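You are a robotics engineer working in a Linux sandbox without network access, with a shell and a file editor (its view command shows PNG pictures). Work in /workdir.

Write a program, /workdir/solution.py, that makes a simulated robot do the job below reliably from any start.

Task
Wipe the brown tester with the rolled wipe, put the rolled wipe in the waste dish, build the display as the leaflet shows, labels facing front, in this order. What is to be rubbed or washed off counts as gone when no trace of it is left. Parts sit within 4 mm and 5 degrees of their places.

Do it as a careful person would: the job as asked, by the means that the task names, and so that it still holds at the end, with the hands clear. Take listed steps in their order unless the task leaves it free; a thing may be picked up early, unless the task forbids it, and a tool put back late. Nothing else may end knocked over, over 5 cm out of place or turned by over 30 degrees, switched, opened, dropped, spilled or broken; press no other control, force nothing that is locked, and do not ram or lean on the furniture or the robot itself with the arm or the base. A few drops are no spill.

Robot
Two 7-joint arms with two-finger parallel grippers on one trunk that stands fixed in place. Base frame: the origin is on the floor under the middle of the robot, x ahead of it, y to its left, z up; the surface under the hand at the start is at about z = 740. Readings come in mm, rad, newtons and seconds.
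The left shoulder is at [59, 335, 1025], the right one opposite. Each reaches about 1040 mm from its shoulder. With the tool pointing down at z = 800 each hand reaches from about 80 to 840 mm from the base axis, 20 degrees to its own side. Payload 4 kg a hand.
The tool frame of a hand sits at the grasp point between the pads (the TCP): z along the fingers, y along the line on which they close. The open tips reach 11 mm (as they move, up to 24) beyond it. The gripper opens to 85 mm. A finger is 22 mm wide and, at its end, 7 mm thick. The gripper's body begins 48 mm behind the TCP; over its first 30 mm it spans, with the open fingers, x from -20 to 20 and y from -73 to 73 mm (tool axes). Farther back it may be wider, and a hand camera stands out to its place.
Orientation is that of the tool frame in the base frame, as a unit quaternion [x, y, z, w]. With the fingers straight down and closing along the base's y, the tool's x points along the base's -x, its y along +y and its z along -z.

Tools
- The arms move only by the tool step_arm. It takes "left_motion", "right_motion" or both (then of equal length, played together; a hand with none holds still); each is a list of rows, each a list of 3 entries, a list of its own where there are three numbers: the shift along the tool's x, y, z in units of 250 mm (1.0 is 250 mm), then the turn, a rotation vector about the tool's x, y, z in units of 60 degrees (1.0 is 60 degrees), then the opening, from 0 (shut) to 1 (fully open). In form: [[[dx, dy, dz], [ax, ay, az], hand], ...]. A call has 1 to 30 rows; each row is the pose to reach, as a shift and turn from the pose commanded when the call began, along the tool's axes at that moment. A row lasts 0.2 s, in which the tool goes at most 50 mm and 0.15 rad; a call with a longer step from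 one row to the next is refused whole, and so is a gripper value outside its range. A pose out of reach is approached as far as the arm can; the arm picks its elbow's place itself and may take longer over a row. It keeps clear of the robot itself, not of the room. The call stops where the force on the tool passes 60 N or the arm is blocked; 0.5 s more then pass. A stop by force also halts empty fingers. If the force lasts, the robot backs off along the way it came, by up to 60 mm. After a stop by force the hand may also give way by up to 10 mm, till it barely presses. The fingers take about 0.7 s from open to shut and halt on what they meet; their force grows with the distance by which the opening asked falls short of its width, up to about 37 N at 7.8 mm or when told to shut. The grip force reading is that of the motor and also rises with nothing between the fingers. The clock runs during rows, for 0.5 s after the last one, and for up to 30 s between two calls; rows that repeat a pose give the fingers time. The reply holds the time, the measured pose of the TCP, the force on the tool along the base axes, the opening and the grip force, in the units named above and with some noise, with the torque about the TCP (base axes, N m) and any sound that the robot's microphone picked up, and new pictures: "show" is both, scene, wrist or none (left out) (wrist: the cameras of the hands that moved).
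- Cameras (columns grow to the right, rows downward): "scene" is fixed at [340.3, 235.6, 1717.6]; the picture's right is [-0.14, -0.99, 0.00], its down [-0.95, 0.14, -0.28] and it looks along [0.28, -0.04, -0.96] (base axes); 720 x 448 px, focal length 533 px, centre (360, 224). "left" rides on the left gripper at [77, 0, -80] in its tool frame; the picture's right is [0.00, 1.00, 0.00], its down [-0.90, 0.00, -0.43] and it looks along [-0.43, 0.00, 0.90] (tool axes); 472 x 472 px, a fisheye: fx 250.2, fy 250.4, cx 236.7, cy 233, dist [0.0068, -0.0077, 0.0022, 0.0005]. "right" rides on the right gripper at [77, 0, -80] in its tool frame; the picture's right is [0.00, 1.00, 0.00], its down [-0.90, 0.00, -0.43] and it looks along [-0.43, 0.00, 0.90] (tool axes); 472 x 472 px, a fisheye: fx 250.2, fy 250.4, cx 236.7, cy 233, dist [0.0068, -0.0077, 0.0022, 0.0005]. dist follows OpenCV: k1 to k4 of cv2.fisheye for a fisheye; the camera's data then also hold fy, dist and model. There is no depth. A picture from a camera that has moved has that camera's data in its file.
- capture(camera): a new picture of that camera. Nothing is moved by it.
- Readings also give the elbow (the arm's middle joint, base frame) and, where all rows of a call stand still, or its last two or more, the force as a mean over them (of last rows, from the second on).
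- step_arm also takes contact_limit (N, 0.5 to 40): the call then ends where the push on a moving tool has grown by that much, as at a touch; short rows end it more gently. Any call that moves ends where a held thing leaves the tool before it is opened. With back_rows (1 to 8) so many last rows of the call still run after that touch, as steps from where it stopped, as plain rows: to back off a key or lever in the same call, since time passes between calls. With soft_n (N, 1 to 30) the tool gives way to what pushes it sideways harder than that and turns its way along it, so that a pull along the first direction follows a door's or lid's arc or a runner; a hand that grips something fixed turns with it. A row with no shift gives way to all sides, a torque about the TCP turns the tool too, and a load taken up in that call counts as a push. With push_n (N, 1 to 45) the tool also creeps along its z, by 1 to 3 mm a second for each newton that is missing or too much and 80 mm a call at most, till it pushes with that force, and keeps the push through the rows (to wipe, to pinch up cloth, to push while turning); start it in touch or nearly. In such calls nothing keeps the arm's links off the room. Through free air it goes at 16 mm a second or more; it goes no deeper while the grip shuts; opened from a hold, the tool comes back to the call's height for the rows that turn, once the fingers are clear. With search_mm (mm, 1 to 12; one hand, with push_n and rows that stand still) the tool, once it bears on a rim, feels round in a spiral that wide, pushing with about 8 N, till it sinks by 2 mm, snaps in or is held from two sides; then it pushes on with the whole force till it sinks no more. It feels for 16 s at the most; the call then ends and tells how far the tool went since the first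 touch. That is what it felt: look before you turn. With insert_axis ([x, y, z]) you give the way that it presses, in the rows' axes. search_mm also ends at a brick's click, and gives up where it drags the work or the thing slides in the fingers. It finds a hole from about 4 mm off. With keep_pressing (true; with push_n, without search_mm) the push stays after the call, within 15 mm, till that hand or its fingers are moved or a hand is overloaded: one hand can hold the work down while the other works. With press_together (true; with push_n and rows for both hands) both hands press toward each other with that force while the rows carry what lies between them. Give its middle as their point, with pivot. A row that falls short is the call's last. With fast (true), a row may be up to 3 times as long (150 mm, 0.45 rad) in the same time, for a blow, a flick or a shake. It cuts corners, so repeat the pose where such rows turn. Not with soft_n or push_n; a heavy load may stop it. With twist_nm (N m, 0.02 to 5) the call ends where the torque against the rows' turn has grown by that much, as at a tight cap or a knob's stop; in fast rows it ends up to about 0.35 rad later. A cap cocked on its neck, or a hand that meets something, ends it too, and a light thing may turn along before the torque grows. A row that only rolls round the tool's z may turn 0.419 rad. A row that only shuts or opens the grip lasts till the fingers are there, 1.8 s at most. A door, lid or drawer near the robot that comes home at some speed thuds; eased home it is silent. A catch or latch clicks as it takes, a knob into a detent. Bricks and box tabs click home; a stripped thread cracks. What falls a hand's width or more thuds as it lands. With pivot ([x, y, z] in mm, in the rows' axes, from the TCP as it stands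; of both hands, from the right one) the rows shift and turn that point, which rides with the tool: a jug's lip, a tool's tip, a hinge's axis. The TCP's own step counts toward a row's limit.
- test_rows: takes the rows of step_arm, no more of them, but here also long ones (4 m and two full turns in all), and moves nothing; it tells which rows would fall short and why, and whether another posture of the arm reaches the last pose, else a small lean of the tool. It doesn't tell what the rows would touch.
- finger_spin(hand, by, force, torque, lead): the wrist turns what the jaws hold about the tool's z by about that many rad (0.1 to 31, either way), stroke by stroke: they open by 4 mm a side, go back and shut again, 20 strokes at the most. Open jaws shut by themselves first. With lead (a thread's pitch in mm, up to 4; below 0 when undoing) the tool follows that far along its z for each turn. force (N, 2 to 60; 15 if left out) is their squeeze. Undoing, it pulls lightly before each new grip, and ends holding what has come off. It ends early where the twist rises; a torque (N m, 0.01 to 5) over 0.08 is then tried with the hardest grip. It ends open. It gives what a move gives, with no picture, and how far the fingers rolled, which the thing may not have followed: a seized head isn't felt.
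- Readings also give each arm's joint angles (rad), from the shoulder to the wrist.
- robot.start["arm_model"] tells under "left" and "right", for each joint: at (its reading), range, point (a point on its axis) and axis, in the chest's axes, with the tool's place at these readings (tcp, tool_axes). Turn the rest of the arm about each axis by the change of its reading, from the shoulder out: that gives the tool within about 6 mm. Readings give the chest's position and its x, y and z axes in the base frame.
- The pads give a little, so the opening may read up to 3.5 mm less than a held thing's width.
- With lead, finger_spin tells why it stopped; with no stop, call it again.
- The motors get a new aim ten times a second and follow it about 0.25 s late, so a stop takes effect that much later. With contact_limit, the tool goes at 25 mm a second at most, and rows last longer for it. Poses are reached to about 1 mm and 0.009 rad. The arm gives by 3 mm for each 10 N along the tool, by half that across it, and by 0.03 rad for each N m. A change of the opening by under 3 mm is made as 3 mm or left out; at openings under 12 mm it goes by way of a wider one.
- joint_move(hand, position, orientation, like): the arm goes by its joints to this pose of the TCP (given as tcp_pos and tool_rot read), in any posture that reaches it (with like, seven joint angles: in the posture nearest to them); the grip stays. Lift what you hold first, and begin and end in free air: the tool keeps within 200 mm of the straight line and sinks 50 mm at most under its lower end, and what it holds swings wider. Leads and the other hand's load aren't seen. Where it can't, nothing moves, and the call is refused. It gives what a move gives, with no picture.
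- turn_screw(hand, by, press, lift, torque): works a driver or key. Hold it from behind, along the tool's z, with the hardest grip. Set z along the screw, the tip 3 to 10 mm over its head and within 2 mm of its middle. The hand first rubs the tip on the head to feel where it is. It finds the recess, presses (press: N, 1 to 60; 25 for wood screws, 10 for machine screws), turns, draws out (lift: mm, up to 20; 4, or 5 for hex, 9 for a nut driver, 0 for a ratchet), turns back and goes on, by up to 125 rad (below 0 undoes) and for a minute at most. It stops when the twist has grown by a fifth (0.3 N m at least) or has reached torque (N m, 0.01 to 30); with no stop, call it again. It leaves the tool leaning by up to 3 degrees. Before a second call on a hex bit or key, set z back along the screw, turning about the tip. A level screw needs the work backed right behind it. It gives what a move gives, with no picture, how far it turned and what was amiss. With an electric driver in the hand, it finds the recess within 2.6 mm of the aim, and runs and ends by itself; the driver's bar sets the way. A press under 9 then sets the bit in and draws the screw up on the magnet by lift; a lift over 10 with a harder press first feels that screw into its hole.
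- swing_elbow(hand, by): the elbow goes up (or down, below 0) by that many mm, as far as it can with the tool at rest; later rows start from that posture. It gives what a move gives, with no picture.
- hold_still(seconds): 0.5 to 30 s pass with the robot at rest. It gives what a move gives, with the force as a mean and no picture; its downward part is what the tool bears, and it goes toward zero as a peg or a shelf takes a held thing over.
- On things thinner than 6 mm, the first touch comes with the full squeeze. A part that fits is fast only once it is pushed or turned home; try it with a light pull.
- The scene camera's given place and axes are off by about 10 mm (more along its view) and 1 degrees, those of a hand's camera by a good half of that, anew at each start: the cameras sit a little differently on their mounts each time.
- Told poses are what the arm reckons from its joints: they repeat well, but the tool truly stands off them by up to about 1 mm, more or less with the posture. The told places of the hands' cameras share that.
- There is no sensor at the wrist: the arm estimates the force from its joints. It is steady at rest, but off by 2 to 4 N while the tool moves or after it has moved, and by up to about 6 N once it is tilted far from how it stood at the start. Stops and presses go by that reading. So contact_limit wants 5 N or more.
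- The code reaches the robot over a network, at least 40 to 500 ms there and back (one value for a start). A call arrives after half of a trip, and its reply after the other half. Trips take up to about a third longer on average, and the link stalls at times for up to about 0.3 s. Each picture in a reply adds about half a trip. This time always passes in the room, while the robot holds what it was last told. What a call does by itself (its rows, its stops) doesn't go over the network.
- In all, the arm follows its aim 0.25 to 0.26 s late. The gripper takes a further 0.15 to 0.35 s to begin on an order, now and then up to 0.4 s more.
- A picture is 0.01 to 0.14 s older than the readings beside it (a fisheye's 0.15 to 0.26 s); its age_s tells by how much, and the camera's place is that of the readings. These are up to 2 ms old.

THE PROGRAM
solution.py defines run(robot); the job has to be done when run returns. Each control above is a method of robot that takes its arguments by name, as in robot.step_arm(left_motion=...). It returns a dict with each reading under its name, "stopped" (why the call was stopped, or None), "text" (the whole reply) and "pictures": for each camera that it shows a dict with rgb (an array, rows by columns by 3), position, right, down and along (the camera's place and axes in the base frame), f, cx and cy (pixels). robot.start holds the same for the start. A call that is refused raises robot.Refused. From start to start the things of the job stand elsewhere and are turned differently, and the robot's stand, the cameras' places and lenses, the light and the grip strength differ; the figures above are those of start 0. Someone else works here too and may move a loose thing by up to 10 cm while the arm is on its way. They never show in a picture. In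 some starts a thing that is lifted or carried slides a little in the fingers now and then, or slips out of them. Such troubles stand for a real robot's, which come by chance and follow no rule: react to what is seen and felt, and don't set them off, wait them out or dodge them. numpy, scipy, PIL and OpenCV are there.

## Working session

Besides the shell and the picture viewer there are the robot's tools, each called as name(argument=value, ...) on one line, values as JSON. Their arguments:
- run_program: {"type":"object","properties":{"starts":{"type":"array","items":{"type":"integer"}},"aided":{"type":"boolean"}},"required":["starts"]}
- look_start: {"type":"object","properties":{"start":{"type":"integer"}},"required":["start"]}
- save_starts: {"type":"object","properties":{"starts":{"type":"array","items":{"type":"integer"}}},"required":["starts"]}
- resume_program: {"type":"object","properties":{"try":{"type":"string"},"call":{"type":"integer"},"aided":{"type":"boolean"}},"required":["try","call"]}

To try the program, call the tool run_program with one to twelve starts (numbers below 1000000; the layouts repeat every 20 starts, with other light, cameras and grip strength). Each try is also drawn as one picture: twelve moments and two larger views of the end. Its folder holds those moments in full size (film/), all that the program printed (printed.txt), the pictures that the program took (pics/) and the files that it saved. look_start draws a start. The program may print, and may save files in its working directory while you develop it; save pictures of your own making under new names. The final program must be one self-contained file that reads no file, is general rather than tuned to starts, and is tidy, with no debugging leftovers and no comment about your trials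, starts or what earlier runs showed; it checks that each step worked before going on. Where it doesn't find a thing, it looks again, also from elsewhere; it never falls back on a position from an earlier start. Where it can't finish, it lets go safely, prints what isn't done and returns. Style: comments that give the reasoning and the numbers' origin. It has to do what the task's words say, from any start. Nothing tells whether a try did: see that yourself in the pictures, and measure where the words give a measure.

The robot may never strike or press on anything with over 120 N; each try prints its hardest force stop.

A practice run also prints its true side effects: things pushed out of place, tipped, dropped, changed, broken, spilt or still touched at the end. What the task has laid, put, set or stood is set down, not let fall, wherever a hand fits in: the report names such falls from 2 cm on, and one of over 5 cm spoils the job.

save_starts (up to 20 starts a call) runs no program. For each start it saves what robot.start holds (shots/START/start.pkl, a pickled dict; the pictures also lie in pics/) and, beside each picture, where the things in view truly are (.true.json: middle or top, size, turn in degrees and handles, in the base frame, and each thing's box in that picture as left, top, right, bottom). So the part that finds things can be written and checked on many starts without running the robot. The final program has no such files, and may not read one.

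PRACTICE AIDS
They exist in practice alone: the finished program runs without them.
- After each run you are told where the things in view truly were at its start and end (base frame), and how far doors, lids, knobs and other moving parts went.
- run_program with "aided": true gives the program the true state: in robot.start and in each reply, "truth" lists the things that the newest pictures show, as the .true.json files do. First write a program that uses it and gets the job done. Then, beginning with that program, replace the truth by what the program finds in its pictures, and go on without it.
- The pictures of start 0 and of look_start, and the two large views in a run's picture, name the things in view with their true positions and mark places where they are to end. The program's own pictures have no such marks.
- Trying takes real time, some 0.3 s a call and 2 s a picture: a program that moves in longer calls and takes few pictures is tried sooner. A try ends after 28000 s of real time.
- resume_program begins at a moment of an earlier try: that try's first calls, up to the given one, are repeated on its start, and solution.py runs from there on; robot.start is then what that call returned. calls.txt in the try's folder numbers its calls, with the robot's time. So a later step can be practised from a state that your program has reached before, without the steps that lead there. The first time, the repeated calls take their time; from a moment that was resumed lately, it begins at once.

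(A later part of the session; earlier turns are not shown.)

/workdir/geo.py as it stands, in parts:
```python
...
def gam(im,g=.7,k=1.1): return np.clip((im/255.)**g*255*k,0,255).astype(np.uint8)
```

```bash
cd /workdir && ls && cat runs/015_start40/printed.txt | head -150 && cat exp.py
```

```text
ba.py
crop.py
exp.py
exp_wipe.py
fake.py
geo.py
kin.py
lib0.py
lib1.py
mos.py
pics
runs
shots
solution.py
start0
tr.py
v
grip 5.9 [3.1, 1.0, 1.4] [ 0.1 -0.  -0.5]
  err [0.3 0.  0.2] [-2. -2. -0.]
! left stopped in row 3 (left hand): the force on the tool changed by as much as was asked; the commanded p
 off (0, 2) z [ 0.5 -0.2 12.4] [-0.1, -1.0, 0.7] []
  err [-0.6  0.3 -1.4] [-2. -2. -0.]
! left stopped in row 3 (left hand): the force on the tool changed by as much as was asked; the commanded p
 off (0, -2) z [-0.1  0.2 12.3] [0.5, -1.0, 1.4] []
  err [-0.4  0.  -0.6] [ 6.  4. -0.]
! left stopped in row 3 (left hand): the force on the tool changed by as much as was asked; the commanded p
 off (0, 3.5) z [-0.1 -0.3 12.3] [0.6, -0.9, 0.5] []
  err [-0.6  0.6 -0.2] [-4.  0.  2.]
! left stopped in row 4 (left hand): the force on the tool changed by as much as was asked; the commanded p
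 off (2, 0) z [-0.2  0.5  0.3] [-0.6, -0.6, 1.2] []
  err [-0.3 -0.1  0. ] [ 4. -2.  2.]
! left stopped in row 3 (left hand): the force on the tool changed by as much as was asked; the commanded p
 off (-2, 0) z [-0.2  0.4 10.7] [0.1, -0.4, -0.5] []
  err [-0.3 -0.3 -0.3] [ 4. -2.  2.]
! left stopped in row 4 (left hand): the force on the tool changed by as much as was asked; the commanded p
 off (3.5, 0) z [0.  0.1 1.2] [-0.6, -0.3, 1.8] []
  err [-0.2 -0.2 -0.4] [-6.  0. -8.]
! left stopped in row 4 (left hand): the force on the tool changed by as much as was asked; the commanded p
 off (0, 0) z [0.1 0.1 8.3] [0.4, -1.0, -0.7] []
 push [3.3 0.3 3.4] [3.7, -1.0, 7.5] lbow: [198.0, -290.0, 1420.0]
left joints allow a turn about the tool's z of: [3.84, -2.967]
chest position: [-0.2, -0.0, 1024.7]
chest axes: [[1.0, 0.0, 0.0001], [0.0, 1.0, 0.0], [-0.0001, 0.0, 1.0]]
grip 5.9 [0.5, 1.1, 0.4] [-0.3  0.1 -0.1]
  err [-0.2  0.5 -0.3] [ 4. -0.  4.]
! left stopped in row 4 (left hand): the force on the tool changed by as much as was asked; the commanded p
 off (0, 0) z [0.  0.6 0.9] [-0.2, 2.2, 1.8] []
 push [0.5 0.1 0.8] [-3.7, 1.3, 18.9] 98.0, -290.0, 1420.0]
left joints allow a turn about the tool's z of: [3.665, -3.491]
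chest position: [-0.6, -0.1, 1024.7]
chest axes: [[1.0, 0.0, 0.0005], [0.0, 1.0, 0.0002], [-0.0005, -0.0002, 1.0]]
grip 3.8 [2.7, 1.2, 0.4] [0.8 0.5 0.3]
  err [-0.4  0.  -1.2] [ 0.  -2.8 -1.4]
! left stopped in row 5 (left hand): the force on the tool changed by as much as was asked; the commanded p
 off (0, 2) z [ 0.4 -0.5 21.8] [-1.6, -0.7, -0.7] []
  err [-0.4  0.2  0.2] [-1.4  1.4  5.7]
! left stopped in row 5 (left hand): the force on the tool changed by as much as was asked; the commanded p
 off (0, -2) z [-0.5  0.3 18.5] [1.0, -0.5, 0.9] []
  err [-0.1  0.8 -0.5] [-14.1  -2.8   2.8]
! left stopped in row 6 (left hand): the force on the tool changed by as much as was asked; the commanded p
 off (2, 0) z [-0.3  0.5 11.2] [-0.4, -1.1, 3.6] []
  err [ 0.2  0.  -0.3] [14.1  2.8  5.7]
! left stopped in row 6 (left hand): the force on the tool changed by as much as was asked; the commanded p
 off (-2, 0) z [ 0.3 -0.7 16.2] [1.2, -0.3, 0.2] []
  err [0.1 0.6 0.2] [-1.4 -4.2 -1.4]
! left stopped in row 7 (left hand): the force on the tool changed by as much as was asked; the commanded p
 off (3.5, 0) z [-0.4  0.8 12.1] [-2.0, -0.8, 1.4] []
  err [ 0.4  0.8 -0.6] [14.1 -2.8  2.8]
! left stopped in row 6 (left hand): the force on the tool changed by as much as was asked; the commanded p
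 off (0, 0) z [ 0.8  0.4 16.3] [2.1, -1.4, -1.1] []
 push [ 0.7  0.2 13.5] [-1.3, -0.6, 12.1] 98.0, -289.0, 1420.0]
left joints allow a turn about the tool's z of: [5.236, -1.222]
chest position: [-0.4, -0.1, 1024.7]
chest axes: [[1.0, 0.0, 0.0003], [0.0, 1.0, 0.0001], [-0.0003, -0.0001, 1.0]]
grip 3.8 [-1.5, -1.9, -0.2] [ 0.2 -0.1 -0.3]
  err [ 0.3 -0.2  0.9] [ 7.1  1.4 -1.4]
! left stopped in row 5 (left hand): the force on the tool changed by as much as was asked; the commanded p
 off (0, 2) z [-0.1 -0.4 14.3] [0.3, 1.0, 0.4] []
  err [0.2 0.8 0.3] [-4.2  7.1  0. ]
! left stopped in row 5 (left hand): the force on the tool changed by as much as was asked; the commanded p
 off (0, -2) z [ 0.6  1.1 14. ] [1.5, -2.1, 3.6] []
  err [-0.1  0.  -0.3] [11.3 -2.8  0. ]
! left stopped in row 4 (left hand): the force on the tool changed by as much as was asked; the commanded p
 off (2, 0) z [-1.   0.2 16.3] [-0.6, 1.3, -0.7] []
  err [ 0.7 -0.7  0. ] [1.4 1.4 5.7]
! left stopped in row 5 (left hand): the force on the tool changed by as much as was asked; the commanded p
 off (-2, 0) z [ 0.8 -0.1 13.3] [-0.8, -2.3, 2.6] []
  err [-0.9 -0.5 -0.4] [ 0.  -2.8 -5.7]
! left stopped in row 4 (left hand): the force on the tool changed by as much as was asked; the commanded p
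 off (3.5, 0) z [-1.   0.2 13. ] [-0.9, -0.8, 2.3] []
  err [ 1.1 -1.1 -0.5] [2.8 2.8 7.1]
! left stopped in row 4 (left hand): the force on the tool changed by as much as was asked; the commanded p
 off (0, 0) z [ 0.7  0.1 13.1] [0.0, 1.0, 3.3] []
 push [ 1.   0.1 12.7] [-4.9, 4.9, 21.2] elbow: [198.1, -288.9, 1419.8]
left joints allow a turn about the tool's z of: [5.76, -1.92]
chest position: [-0.5, -0.0, 1024.7]
chest axes: [[1.0, 0.0, 0.0005], [0.0, 1.0, 0.0], [-0.0005, 0.0, 1.0]]
Traceback (most recent call last):
  File "solution.py", line 90, in run
    try: go(b,robot)
         ~~^^^^^^^^^
  File "solution.py", line 115, in go
    for p,R in [([500,170,900],down(0,35)),([540,170,1000],down(0,0)),([600,-20,960],down(80,30))]: b.jm('right',p,R); b.snap('right')
                                                                                                    ~~~~^^^^^^^^^^^^^
  File "solution.py", line 81, in jm
    r=s.upd(s.r.joint_move(hand=h,position=[float(v) for v in p],orientation=[float(v) for v in Rot.from_matrix(R).as_quat()],like=[float(v) for v in q]))
                                                                                                                                                      ^
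TypeError: 'NoneType' object is not iterable
def run(robot):
    b=Rb(robot)
    try: go(b,robot)
    finally: b.save()
def go(b,robot):
    L='left'; u=rot(Z,-66)@X; v=rot(Z,-66)@Y; B=np.array([625,170,0.])
    def exact(p,R):
        b.move(L,p,R,hold=1); q,Q=b.pose(L); e=Rot.from_matrix(R@Q.T).as_rotvec(); print('  err',(q-p).round(1),(e*1000).round(1))
    def pick(p,R):
        b.open[L]=24; b.move(L); b.jm(L,p+Z*130-X*30,R); b.snap(L); b.move(L,p+Z*40); b.snap(L); b.move(L,p,step=20,hold=1); r=b.move(L,op=0); print('grip',r['left_opening'],r['left_ft_force'],(b.pose(L)[0]-p).round(1))
        b.move(L,p-R[:,2]*30,step=15); b.snap(L); b.move(L,p+Z*150-X*40,step=35)
    def probe(p,R,offs,depth):
        for o in offs:
            q=p+np.array([o[0],o[1],0.]); exact(q+Z*(depth+4),R)
            r=b.move(L,q-Z*6,step=6,contact_limit=8); print(' off',o,'z',(b.pose(L)[0]-q).round(1),r['left_ft_force'],[l for l in r['text'].split('\n') if 'sound' in l or 'hear' in l])
            if o!=offs[-1]: b.move(L,q+Z*(depth+4),R,step=15)
        r=b.move(L,b.pose(L)[0]-Z*12,step=2,contact_limit=22); print(' push',(b.pose(L)[0]-q).round(1),r['left_ft_force'],r['text'][-200:]); b.snap('right')
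        b.move(L,b.pose(L)[0]+Z*3); b.move(L,op=24); b.move(L,p+Z*90); b.snap(L); b.snap('right')
    b.jm('right',[500,-60,960],down(55,25))
    for c,s in [([689,480],-1),([696,582],1)]:
        pick(np.array(c+[748+98.])+u*20,down(114)); p=B+[20,108*s,748+98]; b.move(L,p+Z*150,down(180)); b.move(L,p+Z*45); b.snap('right'); b.snap(L)
        probe(p,down(180),[(0,2),(0,-2),(0,3.5),(2,0),(-2,0),(3.5,0),(0,0)] if s<0 else [(0,0)],14)
    R=rot(u,4)@down(-66); pick(np.array([757,559,748.])-R[:,2]*112,R); p=B+[54,0,748+95+112]; b.move(L,p+Z*70,down(-90)); b.snap('right'); b.snap(L)
    probe(p,down(-90),[(0,2),(0,-2),(2,0),(-2,0),(3.5,0),(0,0)],32)
    b.move(L,[560,400,1050]); pick(np.array([628,502,748+38.]),down(-66)); p=B+[-52,0,748+23+38]; b.move(L,p+Z*190-X*60,down(-90)); b.move(L,p+Z*60); b.snap('right'); b.snap(L)
    probe(p,down(-90),[(0,2),(0,-2),(2,0),(-2,0),(3.5,0),(0,0)],24)
    b.move(L,[450,400,1000]); 
    for p,R in [([500,170,900],down(0,35)),([540,170,1000],down(0,0)),([600,-20,960],down(80,30))]: b.jm('right',p,R); b.snap('right')
```

```bash
cd /workdir && cat lib1.py && cat kin.py && cat geo.py && cat ba.py && cat tr.py
```

```text
import cv2,pickle
def rot(ax,deg): return Rot.from_rotvec(np.radians(deg)*np.asarray(ax,float)).as_matrix()
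X,Y,Z=np.eye(3)
def down(yaw=0,pitch=0): return rot(Z,yaw)@rot(Y,-pitch)@np.diag([-1.,1,-1])
def frame(x,z): return np.stack([x,np.cross(z,x),z],1)
class Rb:
    def __init__(s,robot):
        s.r=robot; s.last=dict(robot.start); s.pics=[]
        s.open={h:(0 if s.last[h+"_grip_force"]>10 else min(85,s.last[h+"_opening"])) for h in SIGNS}
        s.cmd={h:s.pose(h) for h in SIGNS}
    def pose(s,h): return np.array(s.last[h+'_tcp_pos'],float),Rot.from_quat(s.last[h+'_tool_rot']).as_matrix()
    def upd(s,r): s.last.update({k:v for k,v in r.items() if k!='pictures'}); return r
    def line(s,a,b,step=45):
        w=Rot.from_matrix(a[1].T@b[1]).as_rotvec(); roll=np.hypot(w[0],w[1])<1e-3 and np.linalg.norm(b[0]-a[0])<1e-3
        n=int(max(1,np.ceil(np.linalg.norm(b[0]-a[0])/step),np.ceil(np.linalg.norm(w)/(.4 if roll else .145))))
        return [(a[0]+(b[0]-a[0])*k/n,a[1]@Rot.from_rotvec(w*k/n).as_matrix()) for k in range(1,n+1)]
    def through(s,h,way,step=45):
        o=[];a=s.cmd[h]
        for b in way:
            b=(a[0] if b[0] is None else np.array(b[0],float),a[1] if b[1] is None else b[1]); o+=s.line(a,b,step); a=b
        return o
    def play(s,paths,**kw):
        n=max(map(len,paths.values())); paths={h:p+[p[-1]]*(n-len(p)) for h,p in paths.items()}
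        for i in range(0,n,30):
            a={}
            for h,P in paths.items():
                p0,R0=s.cmd[h]; a[h+'_motion']=[[list(R0.T@(p-p0)/250),list(Rot.from_matrix(R0.T@R).as_rotvec()/np.radians(60)),s.open[h]/85] for p,R in P[i:i+30]]
            r=s.upd(s.r.step_arm(**a,**kw))
            for h,P in paths.items():
                s.cmd[h]=P[i:i+30][-1]
                if r['stopped'] or 'out of reach' in r['text']: s.cmd[h]=s.pose(h); print('!',h,r['text'].split('\n')[-1][:100] if r['stopped'] else [l[:150] for l in r['text'].split('\n') if 'reach' in l])
            if r['stopped']: break
        return r
    def move(s,h,p=None,R=None,op=None,step=45,hold=0,**kw):
        if op is not None: s.open[h]=op
        P=s.through(h,[(p,R)],step); return s.play({h:P+P[-1:]*hold},**kw)
    def snap(s,c,tag=''):
        r=s.r.capture(camera=c); p=dict(r['pictures'][c]); p['tag']=tag; p['cam']=c
        if c!='scene': p['tcp']=s.pose(c)
        s.pics.append(p); return p
    def save(s): pickle.dump(s.pics,open('pics.pkl','wb'))
    def jm(s,h,p,R,q=None,depth=0):
        q0=np.array(s.last[h+'_joint angles']); p=np.array(p,float)
        if q is None: q,c=best_posture(h,p,R,q0)
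        try:
            r=s.upd(s.r.joint_move(hand=h,position=[float(v) for v in p],orientation=[float(v) for v in Rot.from_matrix(R).as_quat()],like=[float(v) for v in q]))
        except s.r.Refused:
            if depth>1: raise
            qm=(q+q0)/2; pm,Rm=forward(h,qm)[:2]; print('split',pm.round()); s.jm(h,pm,Rm,qm,depth+1); return s.jm(h,p,R,q,depth+1)
        s.cmd[h]=(p,R); return r
    def grip(s,h,mm):
        r=s.move(h,op=mm); return r[h+'_opening']
import numpy as np
from scipy.spatial.transform import Rotation as Rot
UPPER,FORE,HAND=420.8,314.4,309.5
SHOULDER={'left':np.array([60,335.4,1024.7]),'right':np.array([60,-335.4,1024.7])}
SIGNS={'left':np.array([-1,1,1,1,1,1,1.]),'right':np.array([1,1,-1,1,-1,1,-1.])}
LIMIT=np.array([3.054,2.199,3.054,2.53,3.054,2.042,3.054])
def zyz(M,flip):
    s=-1 if flip else 1
    return np.stack([np.arctan2(s*M[:,1,2],s*M[:,0,2]),s*np.arccos(np.clip(M[:,2,2],-1,1)),np.arctan2(s*M[:,2,1],-s*M[:,2,0])],1)
def postures(h,p,R):
    S=SHOULDER[h]; d=np.asarray(p)-HAND*R[:,2]-S; L=np.linalg.norm(d)
    if L>UPPER+FORE-1: return None
    n=d/L; up=np.array([0,0,1.])-n[2]*n; up/=np.linalg.norm(up); side=np.cross(up,n)
    a=(UPPER**2-FORE**2+L*L)/(2*L); r=np.sqrt(UPPER**2-a*a)
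    sw=np.radians(np.arange(-100,101,4.))[:,None]
    E=a*n+r*(np.cos(sw)*up+np.sin(sw)*side); u=E/UPPER; f=(d-E)/FORE
    y=np.cross(u,f); y/=np.linalg.norm(y,axis=1)[:,None]
    q4=np.arccos(np.clip((u*f).sum(1),-1,1))[:,None]
    sh=zyz(np.stack([np.cross(y,u),y,u],2),False)
    M=np.stack([np.cross(y,f),y,f],1)@R@np.diag([-1,-1,1.])
    Q=np.vstack([np.hstack([sh,q4,zyz(M,fl)]) for fl in(False,True)])*SIGNS[h]
    return Q,np.vstack([E,E])+S,np.r_[sw[:,0],sw[:,0]]
def best_posture(h,p,R,q0=None):
    o=postures(h,p,R)
    if o is None: return None,1e9
    Q,E,sw=o; m=LIMIT-np.abs(Q)
    want=np.array([.6,.3,.6,.15,.6,.25,.6])
    c=(np.maximum(0,1-m/want)**2).sum(1)*3+100*(m<.03).any(1)+.5*(sw-(.35 if h=='left' else -.35))**2+np.maximum(0,1100-E[:,2])/50
    if q0 is not None: c+=.05*np.abs(Q-q0).sum(1)
    i=c.argmin(); return Q[i],c[i]
def forward(h,q):
    a=np.asarray(q)*SIGNS[h]
    R3=Rot.from_euler('ZYZ',a[:3]).as_matrix(); R4=R3@Rot.from_euler('y',a[3]).as_matrix(); R=R4@Rot.from_euler('ZYZ',a[4:]).as_matrix()
    E=SHOULDER[h]+UPPER*R3[:,2]; W=E+FORE*R4[:,2]
    return W+HAND*R[:,2],R@np.diag([-1,-1,1.]),E,W
import numpy as np,cv2,pickle
from scipy.spatial.transform import Rotation as Rot
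def axes(p): return np.array([p['right'],p['down'],p['along']],float)
def project(p,P):
    c=(np.asarray(P,float)-p['position'])@axes(p).T
    if p.get('model')=='fisheye':
        r=np.hypot(c[...,0],c[...,1])+1e-9; t=np.arctan2(r,c[...,2]); k=p['dist']; t2=t*t
        s=t*(1+t2*(k[0]+t2*(k[1]+t2*(k[2]+t2*k[3]))))/r
    else: s=1/c[...,2]
    return np.stack([p['cx']+p['f']*s*c[...,0],p['cy']+p.get('fy',p['f'])*s*c[...,1]],-1)
def rectify(p,o,u,v,ur,vr,res=4):
    a=np.arange(ur[0],ur[1],1/res); b=np.arange(vr[1],vr[0],-1/res)
    P=np.asarray(o,float)+a[None,:,None]*np.asarray(u,float)+b[:,None,None]*np.asarray(v,float)
    m=project(p,P).astype(np.float32)
    return cv2.remap(np.ascontiguousarray(p['rgb'][...,::-1]),m[...,0],m[...,1],cv2.INTER_CUBIC)
def grid(im,ur,vr,res,st=10):
    im=im.copy(); o=im.copy()
    for a in range(int(np.ceil(ur[0]/st))*st,int(ur[1]),st):
        x=int((a-ur[0])*res); cv2.line(o,(x,0),(x,im.shape[0]),(0,255,255) if a%50==0 else (255,255,255),1)
    for a in range(int(np.ceil(vr[0]/st))*st,int(vr[1]),st):
        y=int((vr[1]-a)*res); cv2.line(o,(0,y),(im.shape[1],y),(0,255,255) if a%50==0 else (255,255,255),1)
    im=cv2.addWeighted(im,.75,o,.25,0)
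    for a in range(int(np.ceil(ur[0]/st))*st,int(ur[1]),st*2): cv2.putText(im,str(a),(int((a-ur[0])*res)-8,12),0,.35,(0,255,255),1)
    for a in range(int(np.ceil(vr[0]/st))*st,int(vr[1]),st): cv2.putText(im,str(a),(0,int((vr[1]-a)*res)+4),0,.35,(0,255,255),1)
    return im
def gam(im,g=.7,k=1.1): return np.clip((im/255.)**g*255*k,0,255).astype(np.uint8)
# feature-based hand-eye calibration (development only)
from geo import *
from scipy.optimize import least_squares
def rays(p,uv):
    m=(np.asarray(uv,float)-[p['cx'],p['cy']])/[p['f'],p['fy']]; r=np.linalg.norm(m,axis=-1)+1e-9; k=p['dist']; t=r.copy()
    for _ in range(5): t2=t*t; t=r/(1+t2*(k[0]+t2*(k[1]+t2*(k[2]+t2*k[3]))))
    return np.concatenate([m*(np.sin(t)/r)[...,None],np.cos(t)[...,None]],-1)
def fixed(p,d):
    A=axes(p); q=dict(p); q['position']=p['position']+d[:3]@A; q['right'],q['down'],q['along']=Rot.from_rotvec(d[3:]/200).as_matrix().T@A; return q
def calib(P):
    sift=cv2.SIFT_create(contrastThreshold=.015,enable_precise_upscale=True); K=[]
    for p in P:
        g=cv2.cvtColor(p['rgb'],cv2.COLOR_RGB2GRAY); m=np.zeros_like(g); cv2.circle(m,(236,236),250,255,-1); m[cv2.dilate((cv2.blur(g,(9,9))<35).astype(np.uint8),np.ones((7,7)))>0]=0
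        k,d=sift.detectAndCompute(g,m); K.append((rays(p,[x.pt for x in k]),d))
    M=[]
    for i in range(len(P)):
        for j in range(i):
            if np.linalg.norm(P[i]['position']-P[j]['position'])<30: continue
            m=[(a.queryIdx,a.trainIdx) for a,b in cv2.BFMatcher().knnMatch(K[i][1],K[j][1],k=2) if a.distance<.7*b.distance]
            if len(m)>5: m=np.array(m); M.append((i,j,K[i][0][m[:,0]],K[j][0][m[:,1]]))
    def res(d):
        Q=[fixed(p,d) for p in P]; o=[]
        for i,j,a,b in M:
            a=a@axes(Q[i]); b=b@axes(Q[j]); t=Q[j]['position']-Q[i]['position']; t/=np.linalg.norm(t)
            na=np.cross(t,a); nb=np.cross(t,b); o.append(250*(na*b).sum(1)/np.sqrt((na**2).sum(1)+(nb**2).sum(1)))
        return np.concatenate(o+[d/10])
    d=np.zeros(6)
    for s in(3,1,.4): r=least_squares(res,d,loss='cauchy',f_scale=s); d=r.x
    e=np.abs(res(d)); print('n',len(e),'inl',(e<1).sum(),'med',np.median(e[e<2]).round(2),'d',d.round(2),'sd',np.sqrt(np.diag(np.linalg.inv(r.jac.T@r.jac))).round(2)*.4)
    return d
if __name__=='__main__':
    P=pickle.load(open('runs/003_start0/pics.pkl','rb'))
    d=calib(P[:11]); e=calib(P[11:16]); pickle.dump([fixed(p,d) for p in P[:11]]+[fixed(p,e) for p in P[11:16]],open('v/p3.pkl','wb'))
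import json,pickle,numpy as np
def truth(i):
    T={}
    for c in ['scene','left','right']:
        for t in json.load(open(f'shots/{i}/pics/000_{c}.true.json'))['things']:
            p=t.get('centre',t.get('top'))
            T[(t['name'],tuple(p))]=t
    return list(T.values())
if __name__=='__main__':
  for i in range(20):
    s=pickle.load(open(f'shots/{i}/start.pkl','rb'))
    print('==',i,s['left_tcp_pos'],s['right_tcp_pos'],s['chest position'],s['pictures']['scene']['position'],s['pictures']['scene']['f'],s['pictures']['left']['f'])
    o=[]
    for t in sorted(truth(i),key=lambda t:t['name']):
        if 'lid' in t['name']: continue
        p=t.get('centre',t.get('top'))
        o.append('%s %s %s'%(t['name'].replace(' tester','').replace('display ',''),','.join('%d'%v for v in p),'y%d'%t['yaw'] if 'yaw' in t else ''))
    print('; '.join(o))
```

```bash
cd /workdir && ls runs/015_start40 runs/015_start40/pics runs/015_start40/film && cat runs/015_start40/calls.txt | head -5
```

```text
runs/015_start40:
calls.txt
film
film.png
pics
pics.pkl
printed.txt
solution.py

runs/015_start40/film:
00_0s.png
01_22s.png
02_40s.png
03_51s.png
04_62s.png
05_84s.png
06_100s.png
07_119s.png
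08_133s.png
09_149s.png
10_175s.png
11_194s.png

runs/015_start40/pics:
000_left.json
000_left.png
000_right.json
000_right.png
000_scene.json
000_scene.png
006_left.json
006_left.png
008_left.json
008_left.png
013_left.json
013_left.png
018_right.json
018_right.png
019_left.json
019_left.png
046_right.json
046_right.png
050_left.json
050_left.png
051_right.json
051_right.png
055_left.json
055_left.png
057_left.json
057_left.png
062_left.json
062_left.png
067_right.json
067_right.png
068_left.json
068_left.png
073_right.json
073_right.png
077_left.json
077_left.png
078_right.json
078_right.png
082_left.json
082_left.png
084_left.json
084_left.png
089_left.json
089_left.png
092_right.json
092_right.png
093_left.json
093_left.png
116_right.json
116_right.png
121_left.json
121_left.png
122_right.json
122_right.png
126_left.json
126_left.png
128_left.json
128_left.png
133_left.json
133_left.png
138_right.json
138_right.png
139_left.json
139_left.png
160_right.json
160_right.png
165_left.json
165_left.png
166_right.json
166_right.png
169_right.json
169_right.png
1 14.8 s joint_move
2 16.7 s step_arm
3 22.1 s joint_move
4 22.3 s capture
5 23.8 s step_arm
```

View /workdir/runs/015_start40/film.png

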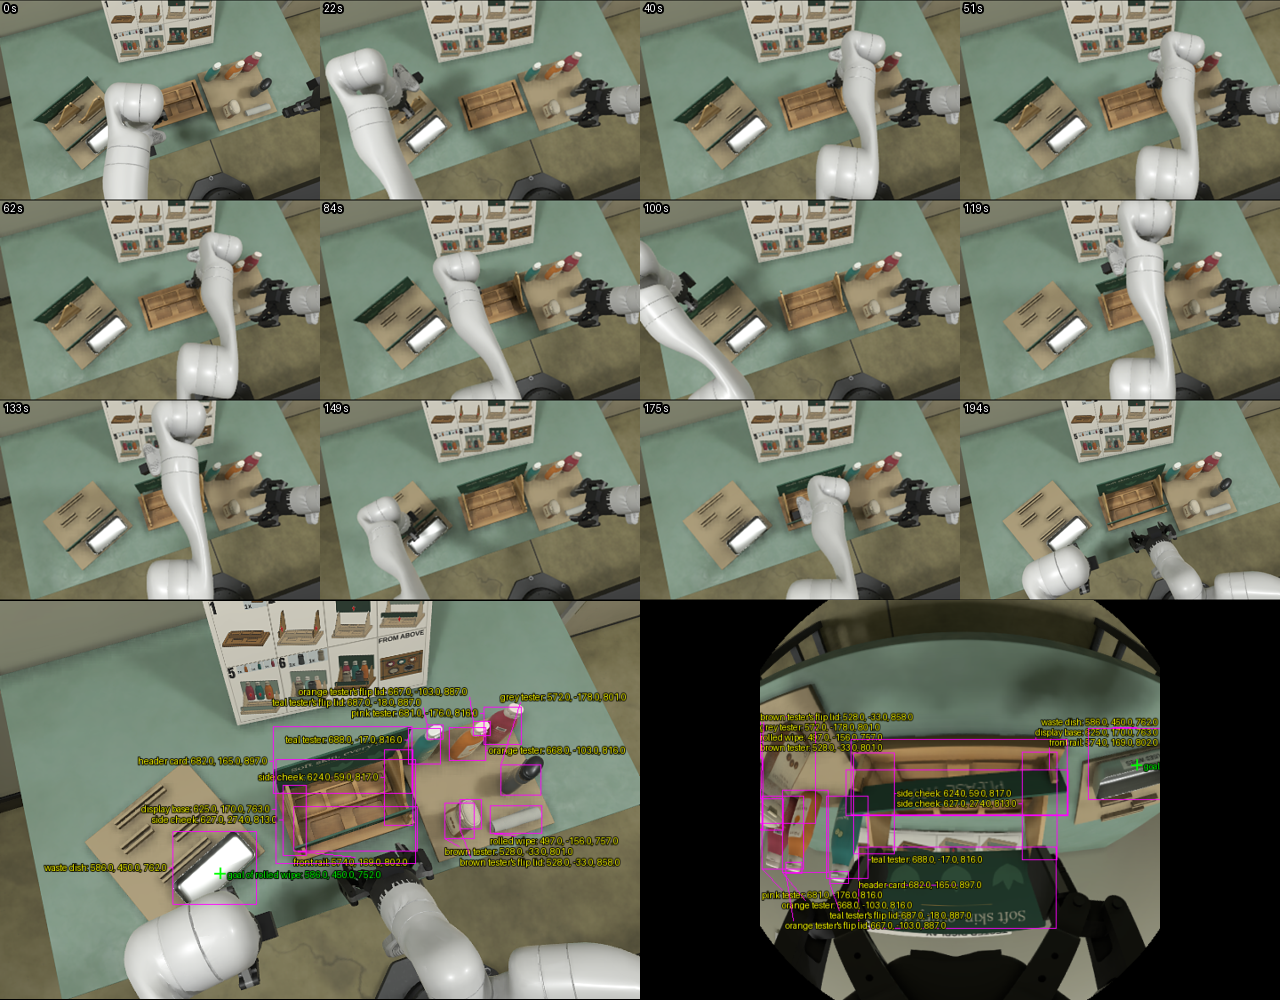

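```bash
cd /workdir && cat mos.py crop.py && python3 -c "
import cv2,numpy as np
from geo import gam
n=['018','046','051','067','073','078','092','116','122','138','160','169']
ims=[cv2.resize(gam(cv2.imread(f'runs/015_start40/pics/{k}_right.png')),None,fx=1,fy=1) for k in n]
cv2.imwrite('v/a.png',np.vstack([np.hstack(ims[i:i+4]) for i in (0,4,8)]))
"
```

```text
import sys,cv2,glob,numpy as np
# mos.py out cols scale files...   (hand pictures are turned upright)
def mos(ims,cols,out,scale=1):
    h=max(i.shape[0] for i in ims); w=max(i.shape[1] for i in ims)
    ims=[cv2.copyMakeBorder(i,0,h-i.shape[0],0,w-i.shape[1],0) for i in ims]
    while len(ims)%cols: ims.append(np.zeros_like(ims[0]))
    M=np.vstack([np.hstack(ims[i:i+cols]) for i in range(0,len(ims),cols)])
    if scale!=1: M=cv2.resize(M,None,fx=scale,fy=scale,interpolation=cv2.INTER_CUBIC if scale>1 else cv2.INTER_AREA)
    cv2.imwrite(out,M)
if __name__=='__main__':
    ims=[]
    for f in sys.argv[4:]:
        im=cv2.imread(f)
        if im.shape[0]==472: im=im[::-1,::-1].copy()
        cv2.putText(im,f.split('/')[-1][:-4],(2,14),0,.5,(0,255,255),1); ims.append(im)
    mos(ims,int(sys.argv[2]),sys.argv[1],float(sys.argv[3]))
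import sys,cv2,numpy as np
from mos import mos
# crop.py out cols scale half  file:x:y ...  (x,y in upright picture)
ims=[];h=int(sys.argv[4])
for a in sys.argv[5:]:
    f,x,y=a.split(':');x=int(x);y=int(y)
    im=cv2.imread(f)
    if im.shape[0]==472: im=im[::-1,::-1]
    im=cv2.copyMakeBorder(np.ascontiguousarray(im),h,h,h,h,0)[y:y+2*h,x:x+2*h]
    ims.append(np.clip(im*1.4,0,255).astype(np.uint8))
mos(ims,int(sys.argv[2]),sys.argv[1],float(sys.argv[3]))
```

View /workdir/v/a.png

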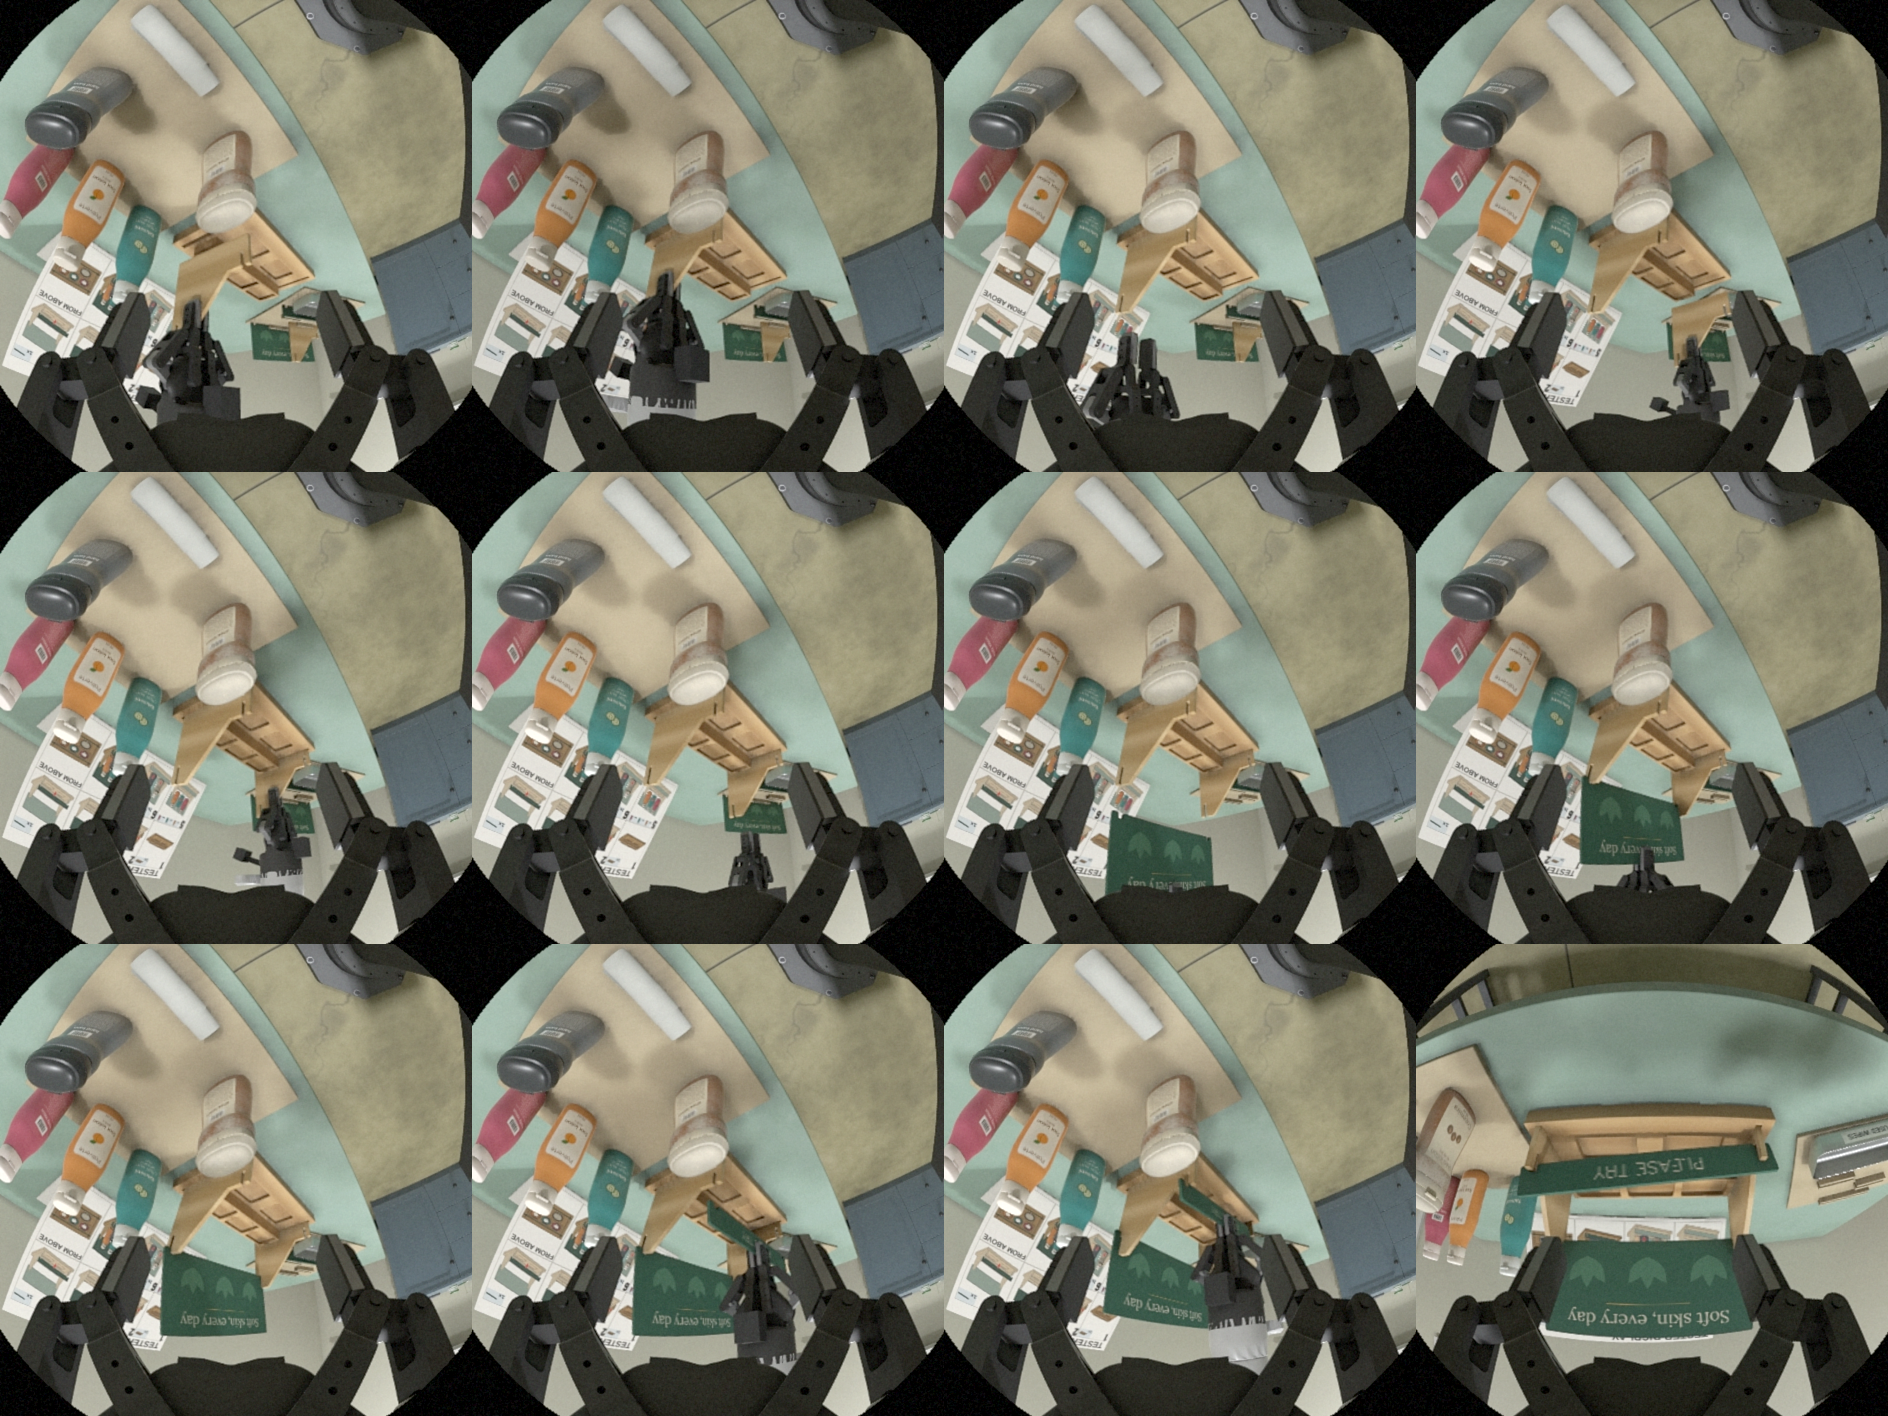

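```bash
cd /workdir && python3 -c "
import cv2,numpy as np
from geo import gam
n=['006','008','013','019','050','068','084','089','093','121','133','165']
ims=[gam(cv2.imread(f'runs/015_start40/pics/{k}_left.png'))[::-1,::-1] for k in n]
cv2.imwrite('v/a.png',np.vstack([np.hstack(ims[i:i+4]) for i in (0,4,8)]))
"; python3 - <<'E'
import json
for t in json.load(open('/workdir/shots/40/pics/000_scene.true.json'))['things']: print(t)
E
```

```text
{'name': 'rolled wipe', 'centre': [497.0, -156.0, 757.0], 'corners': [[485.0, -101.0, 756.0], [483.0, -202.0, 756.0], [513.0, -200.0, 753.0], [509.0, -101.0, 756.0]], 'top_z': 768.0, 'own_corners': [[495.0, -104.0, 764.0], [491.0, -124.0, 762.0], [506.0, -127.0, 749.0], [508.0, -101.0, 752.0]], 'lies_open': 0.11, 'box': [551, 230, 609, 261]}
{'name': 'brown tester', 'centre': [528.0, -33.0, 801.0], 'size': [59.0, 34.0, 105.0], 'yaw': 179.0, 'tilt': 0, 'foot_top_z': [748.0, 853.0], 'box': [500, 227, 533, 267]}
{'name': 'display dish', 'top': [591.0, 452.0, 752.0], 'size': [154.0, 64.0], 'yaw': -66.0}
{'name': 'side cheek', 'centre': [696.0, 581.0, 810.0], 'size': [124.0, 6.0, 125.0], 'yaw': -66.0, 'tilt': 0, 'foot_top_z': [748.0, 873.0], 'box': [116, 229, 184, 293]}
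{'name': 'side cheek', 'centre': [689.0, 480.0, 810.0], 'size': [124.0, 6.0, 125.0], 'yaw': -66.0, 'tilt': 0, 'foot_top_z': [748.0, 873.0], 'box': [177, 214, 236, 279]}
{'name': 'header card', 'centre': [757.0, 559.0, 805.0], 'size': [244.0, 4.0, 115.0], 'yaw': -66.0, 'tilt': 3, 'foot_top_z': [748.0, 863.0], 'box': [74, 170, 212, 278]}
{'name': 'front rail', 'centre': [628.0, 502.0, 764.0], 'size': [244.0, 4.0, 32.0], 'yaw': -66.0, 'tilt': 0, 'foot_top_z': [748.0, 780.0], 'box': [147, 258, 240, 339]}
{'name': 'pink tester', 'centre': [681.0, -176.0, 816.0], 'size': [51.0, 33.0, 135.0], 'yaw': 52.0, 'tilt': 0, 'foot_top_z': [748.0, 883.0], 'box': [544, 119, 586, 161]}
{'name': 'teal tester', 'centre': [688.0, -17.0, 816.0], 'size': [51.0, 33.0, 135.0], 'yaw': -78.0, 'tilt': 0, 'foot_top_z': [748.0, 883.0], 'box': [459, 143, 495, 183]}
{'name': 'orange tester', 'centre': [668.0, -103.0, 816.0], 'size': [51.0, 33.0, 135.0], 'yaw': -85.0, 'tilt': 0, 'foot_top_z': [748.0, 883.0], 'box': [505, 142, 546, 179]}
{'name': 'grey tester', 'centre': [572.0, -178.0, 801.0], 'size': [59.0, 34.0, 105.0], 'yaw': 122.0, 'tilt': 0, 'foot_top_z': [748.0, 853.0], 'box': [563, 184, 608, 218]}
{'name': "brown tester's flip lid", 'centre': [528.0, -33.0, 858.0], 'handles': [[528.0, -15.0, 852.0]], 'moves': 'turns', 'axis': [1.0, -0.01, 0.0], 'pivot': [528.0, -49.0, 850.0], 'now': -0.0, 'shut_open': [0.0, 150.0], 'box': [517, 223, 541, 256]}
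{'name': "grey tester's flip lid", 'centre': [572.0, -178.0, 858.0], 'handles': [[587.0, -168.0, 852.0]], 'moves': 'turns', 'axis': [0.53, -0.85, 0.0], 'pivot': [558.0, -187.0, 850.0], 'now': -0.0, 'shut_open': [0.0, 150.0], 'box': [586, 174, 612, 202]}
{'name': 'waste dish', 'centre': [591.0, 452.0, 762.0], 'size': [160.0, 70.0, 28.0], 'yaw': -66.0, 'tilt': 0, 'foot_top_z': [748.0, 776.0], 'box': [192, 273, 283, 346]}
{'name': 'display base', 'centre': [625.0, 170.0, 763.0], 'size': [248.0, 144.0, 46.0], 'yaw': -90.0, 'tilt': 0, 'foot_top_z': [740.0, 786.0], 'box': [344, 177, 466, 290]}
{'name': "orange tester's flip lid", 'centre': [667.0, -103.0, 887.0], 'handles': [[656.0, -104.0, 882.0]], 'moves': 'turns', 'axis': [-0.09, 1.0, 0.0], 'pivot': [678.0, -102.0, 881.0], 'now': -0.0, 'shut_open': [0.0, 150.0], 'box': [532, 135, 551, 151]}
```

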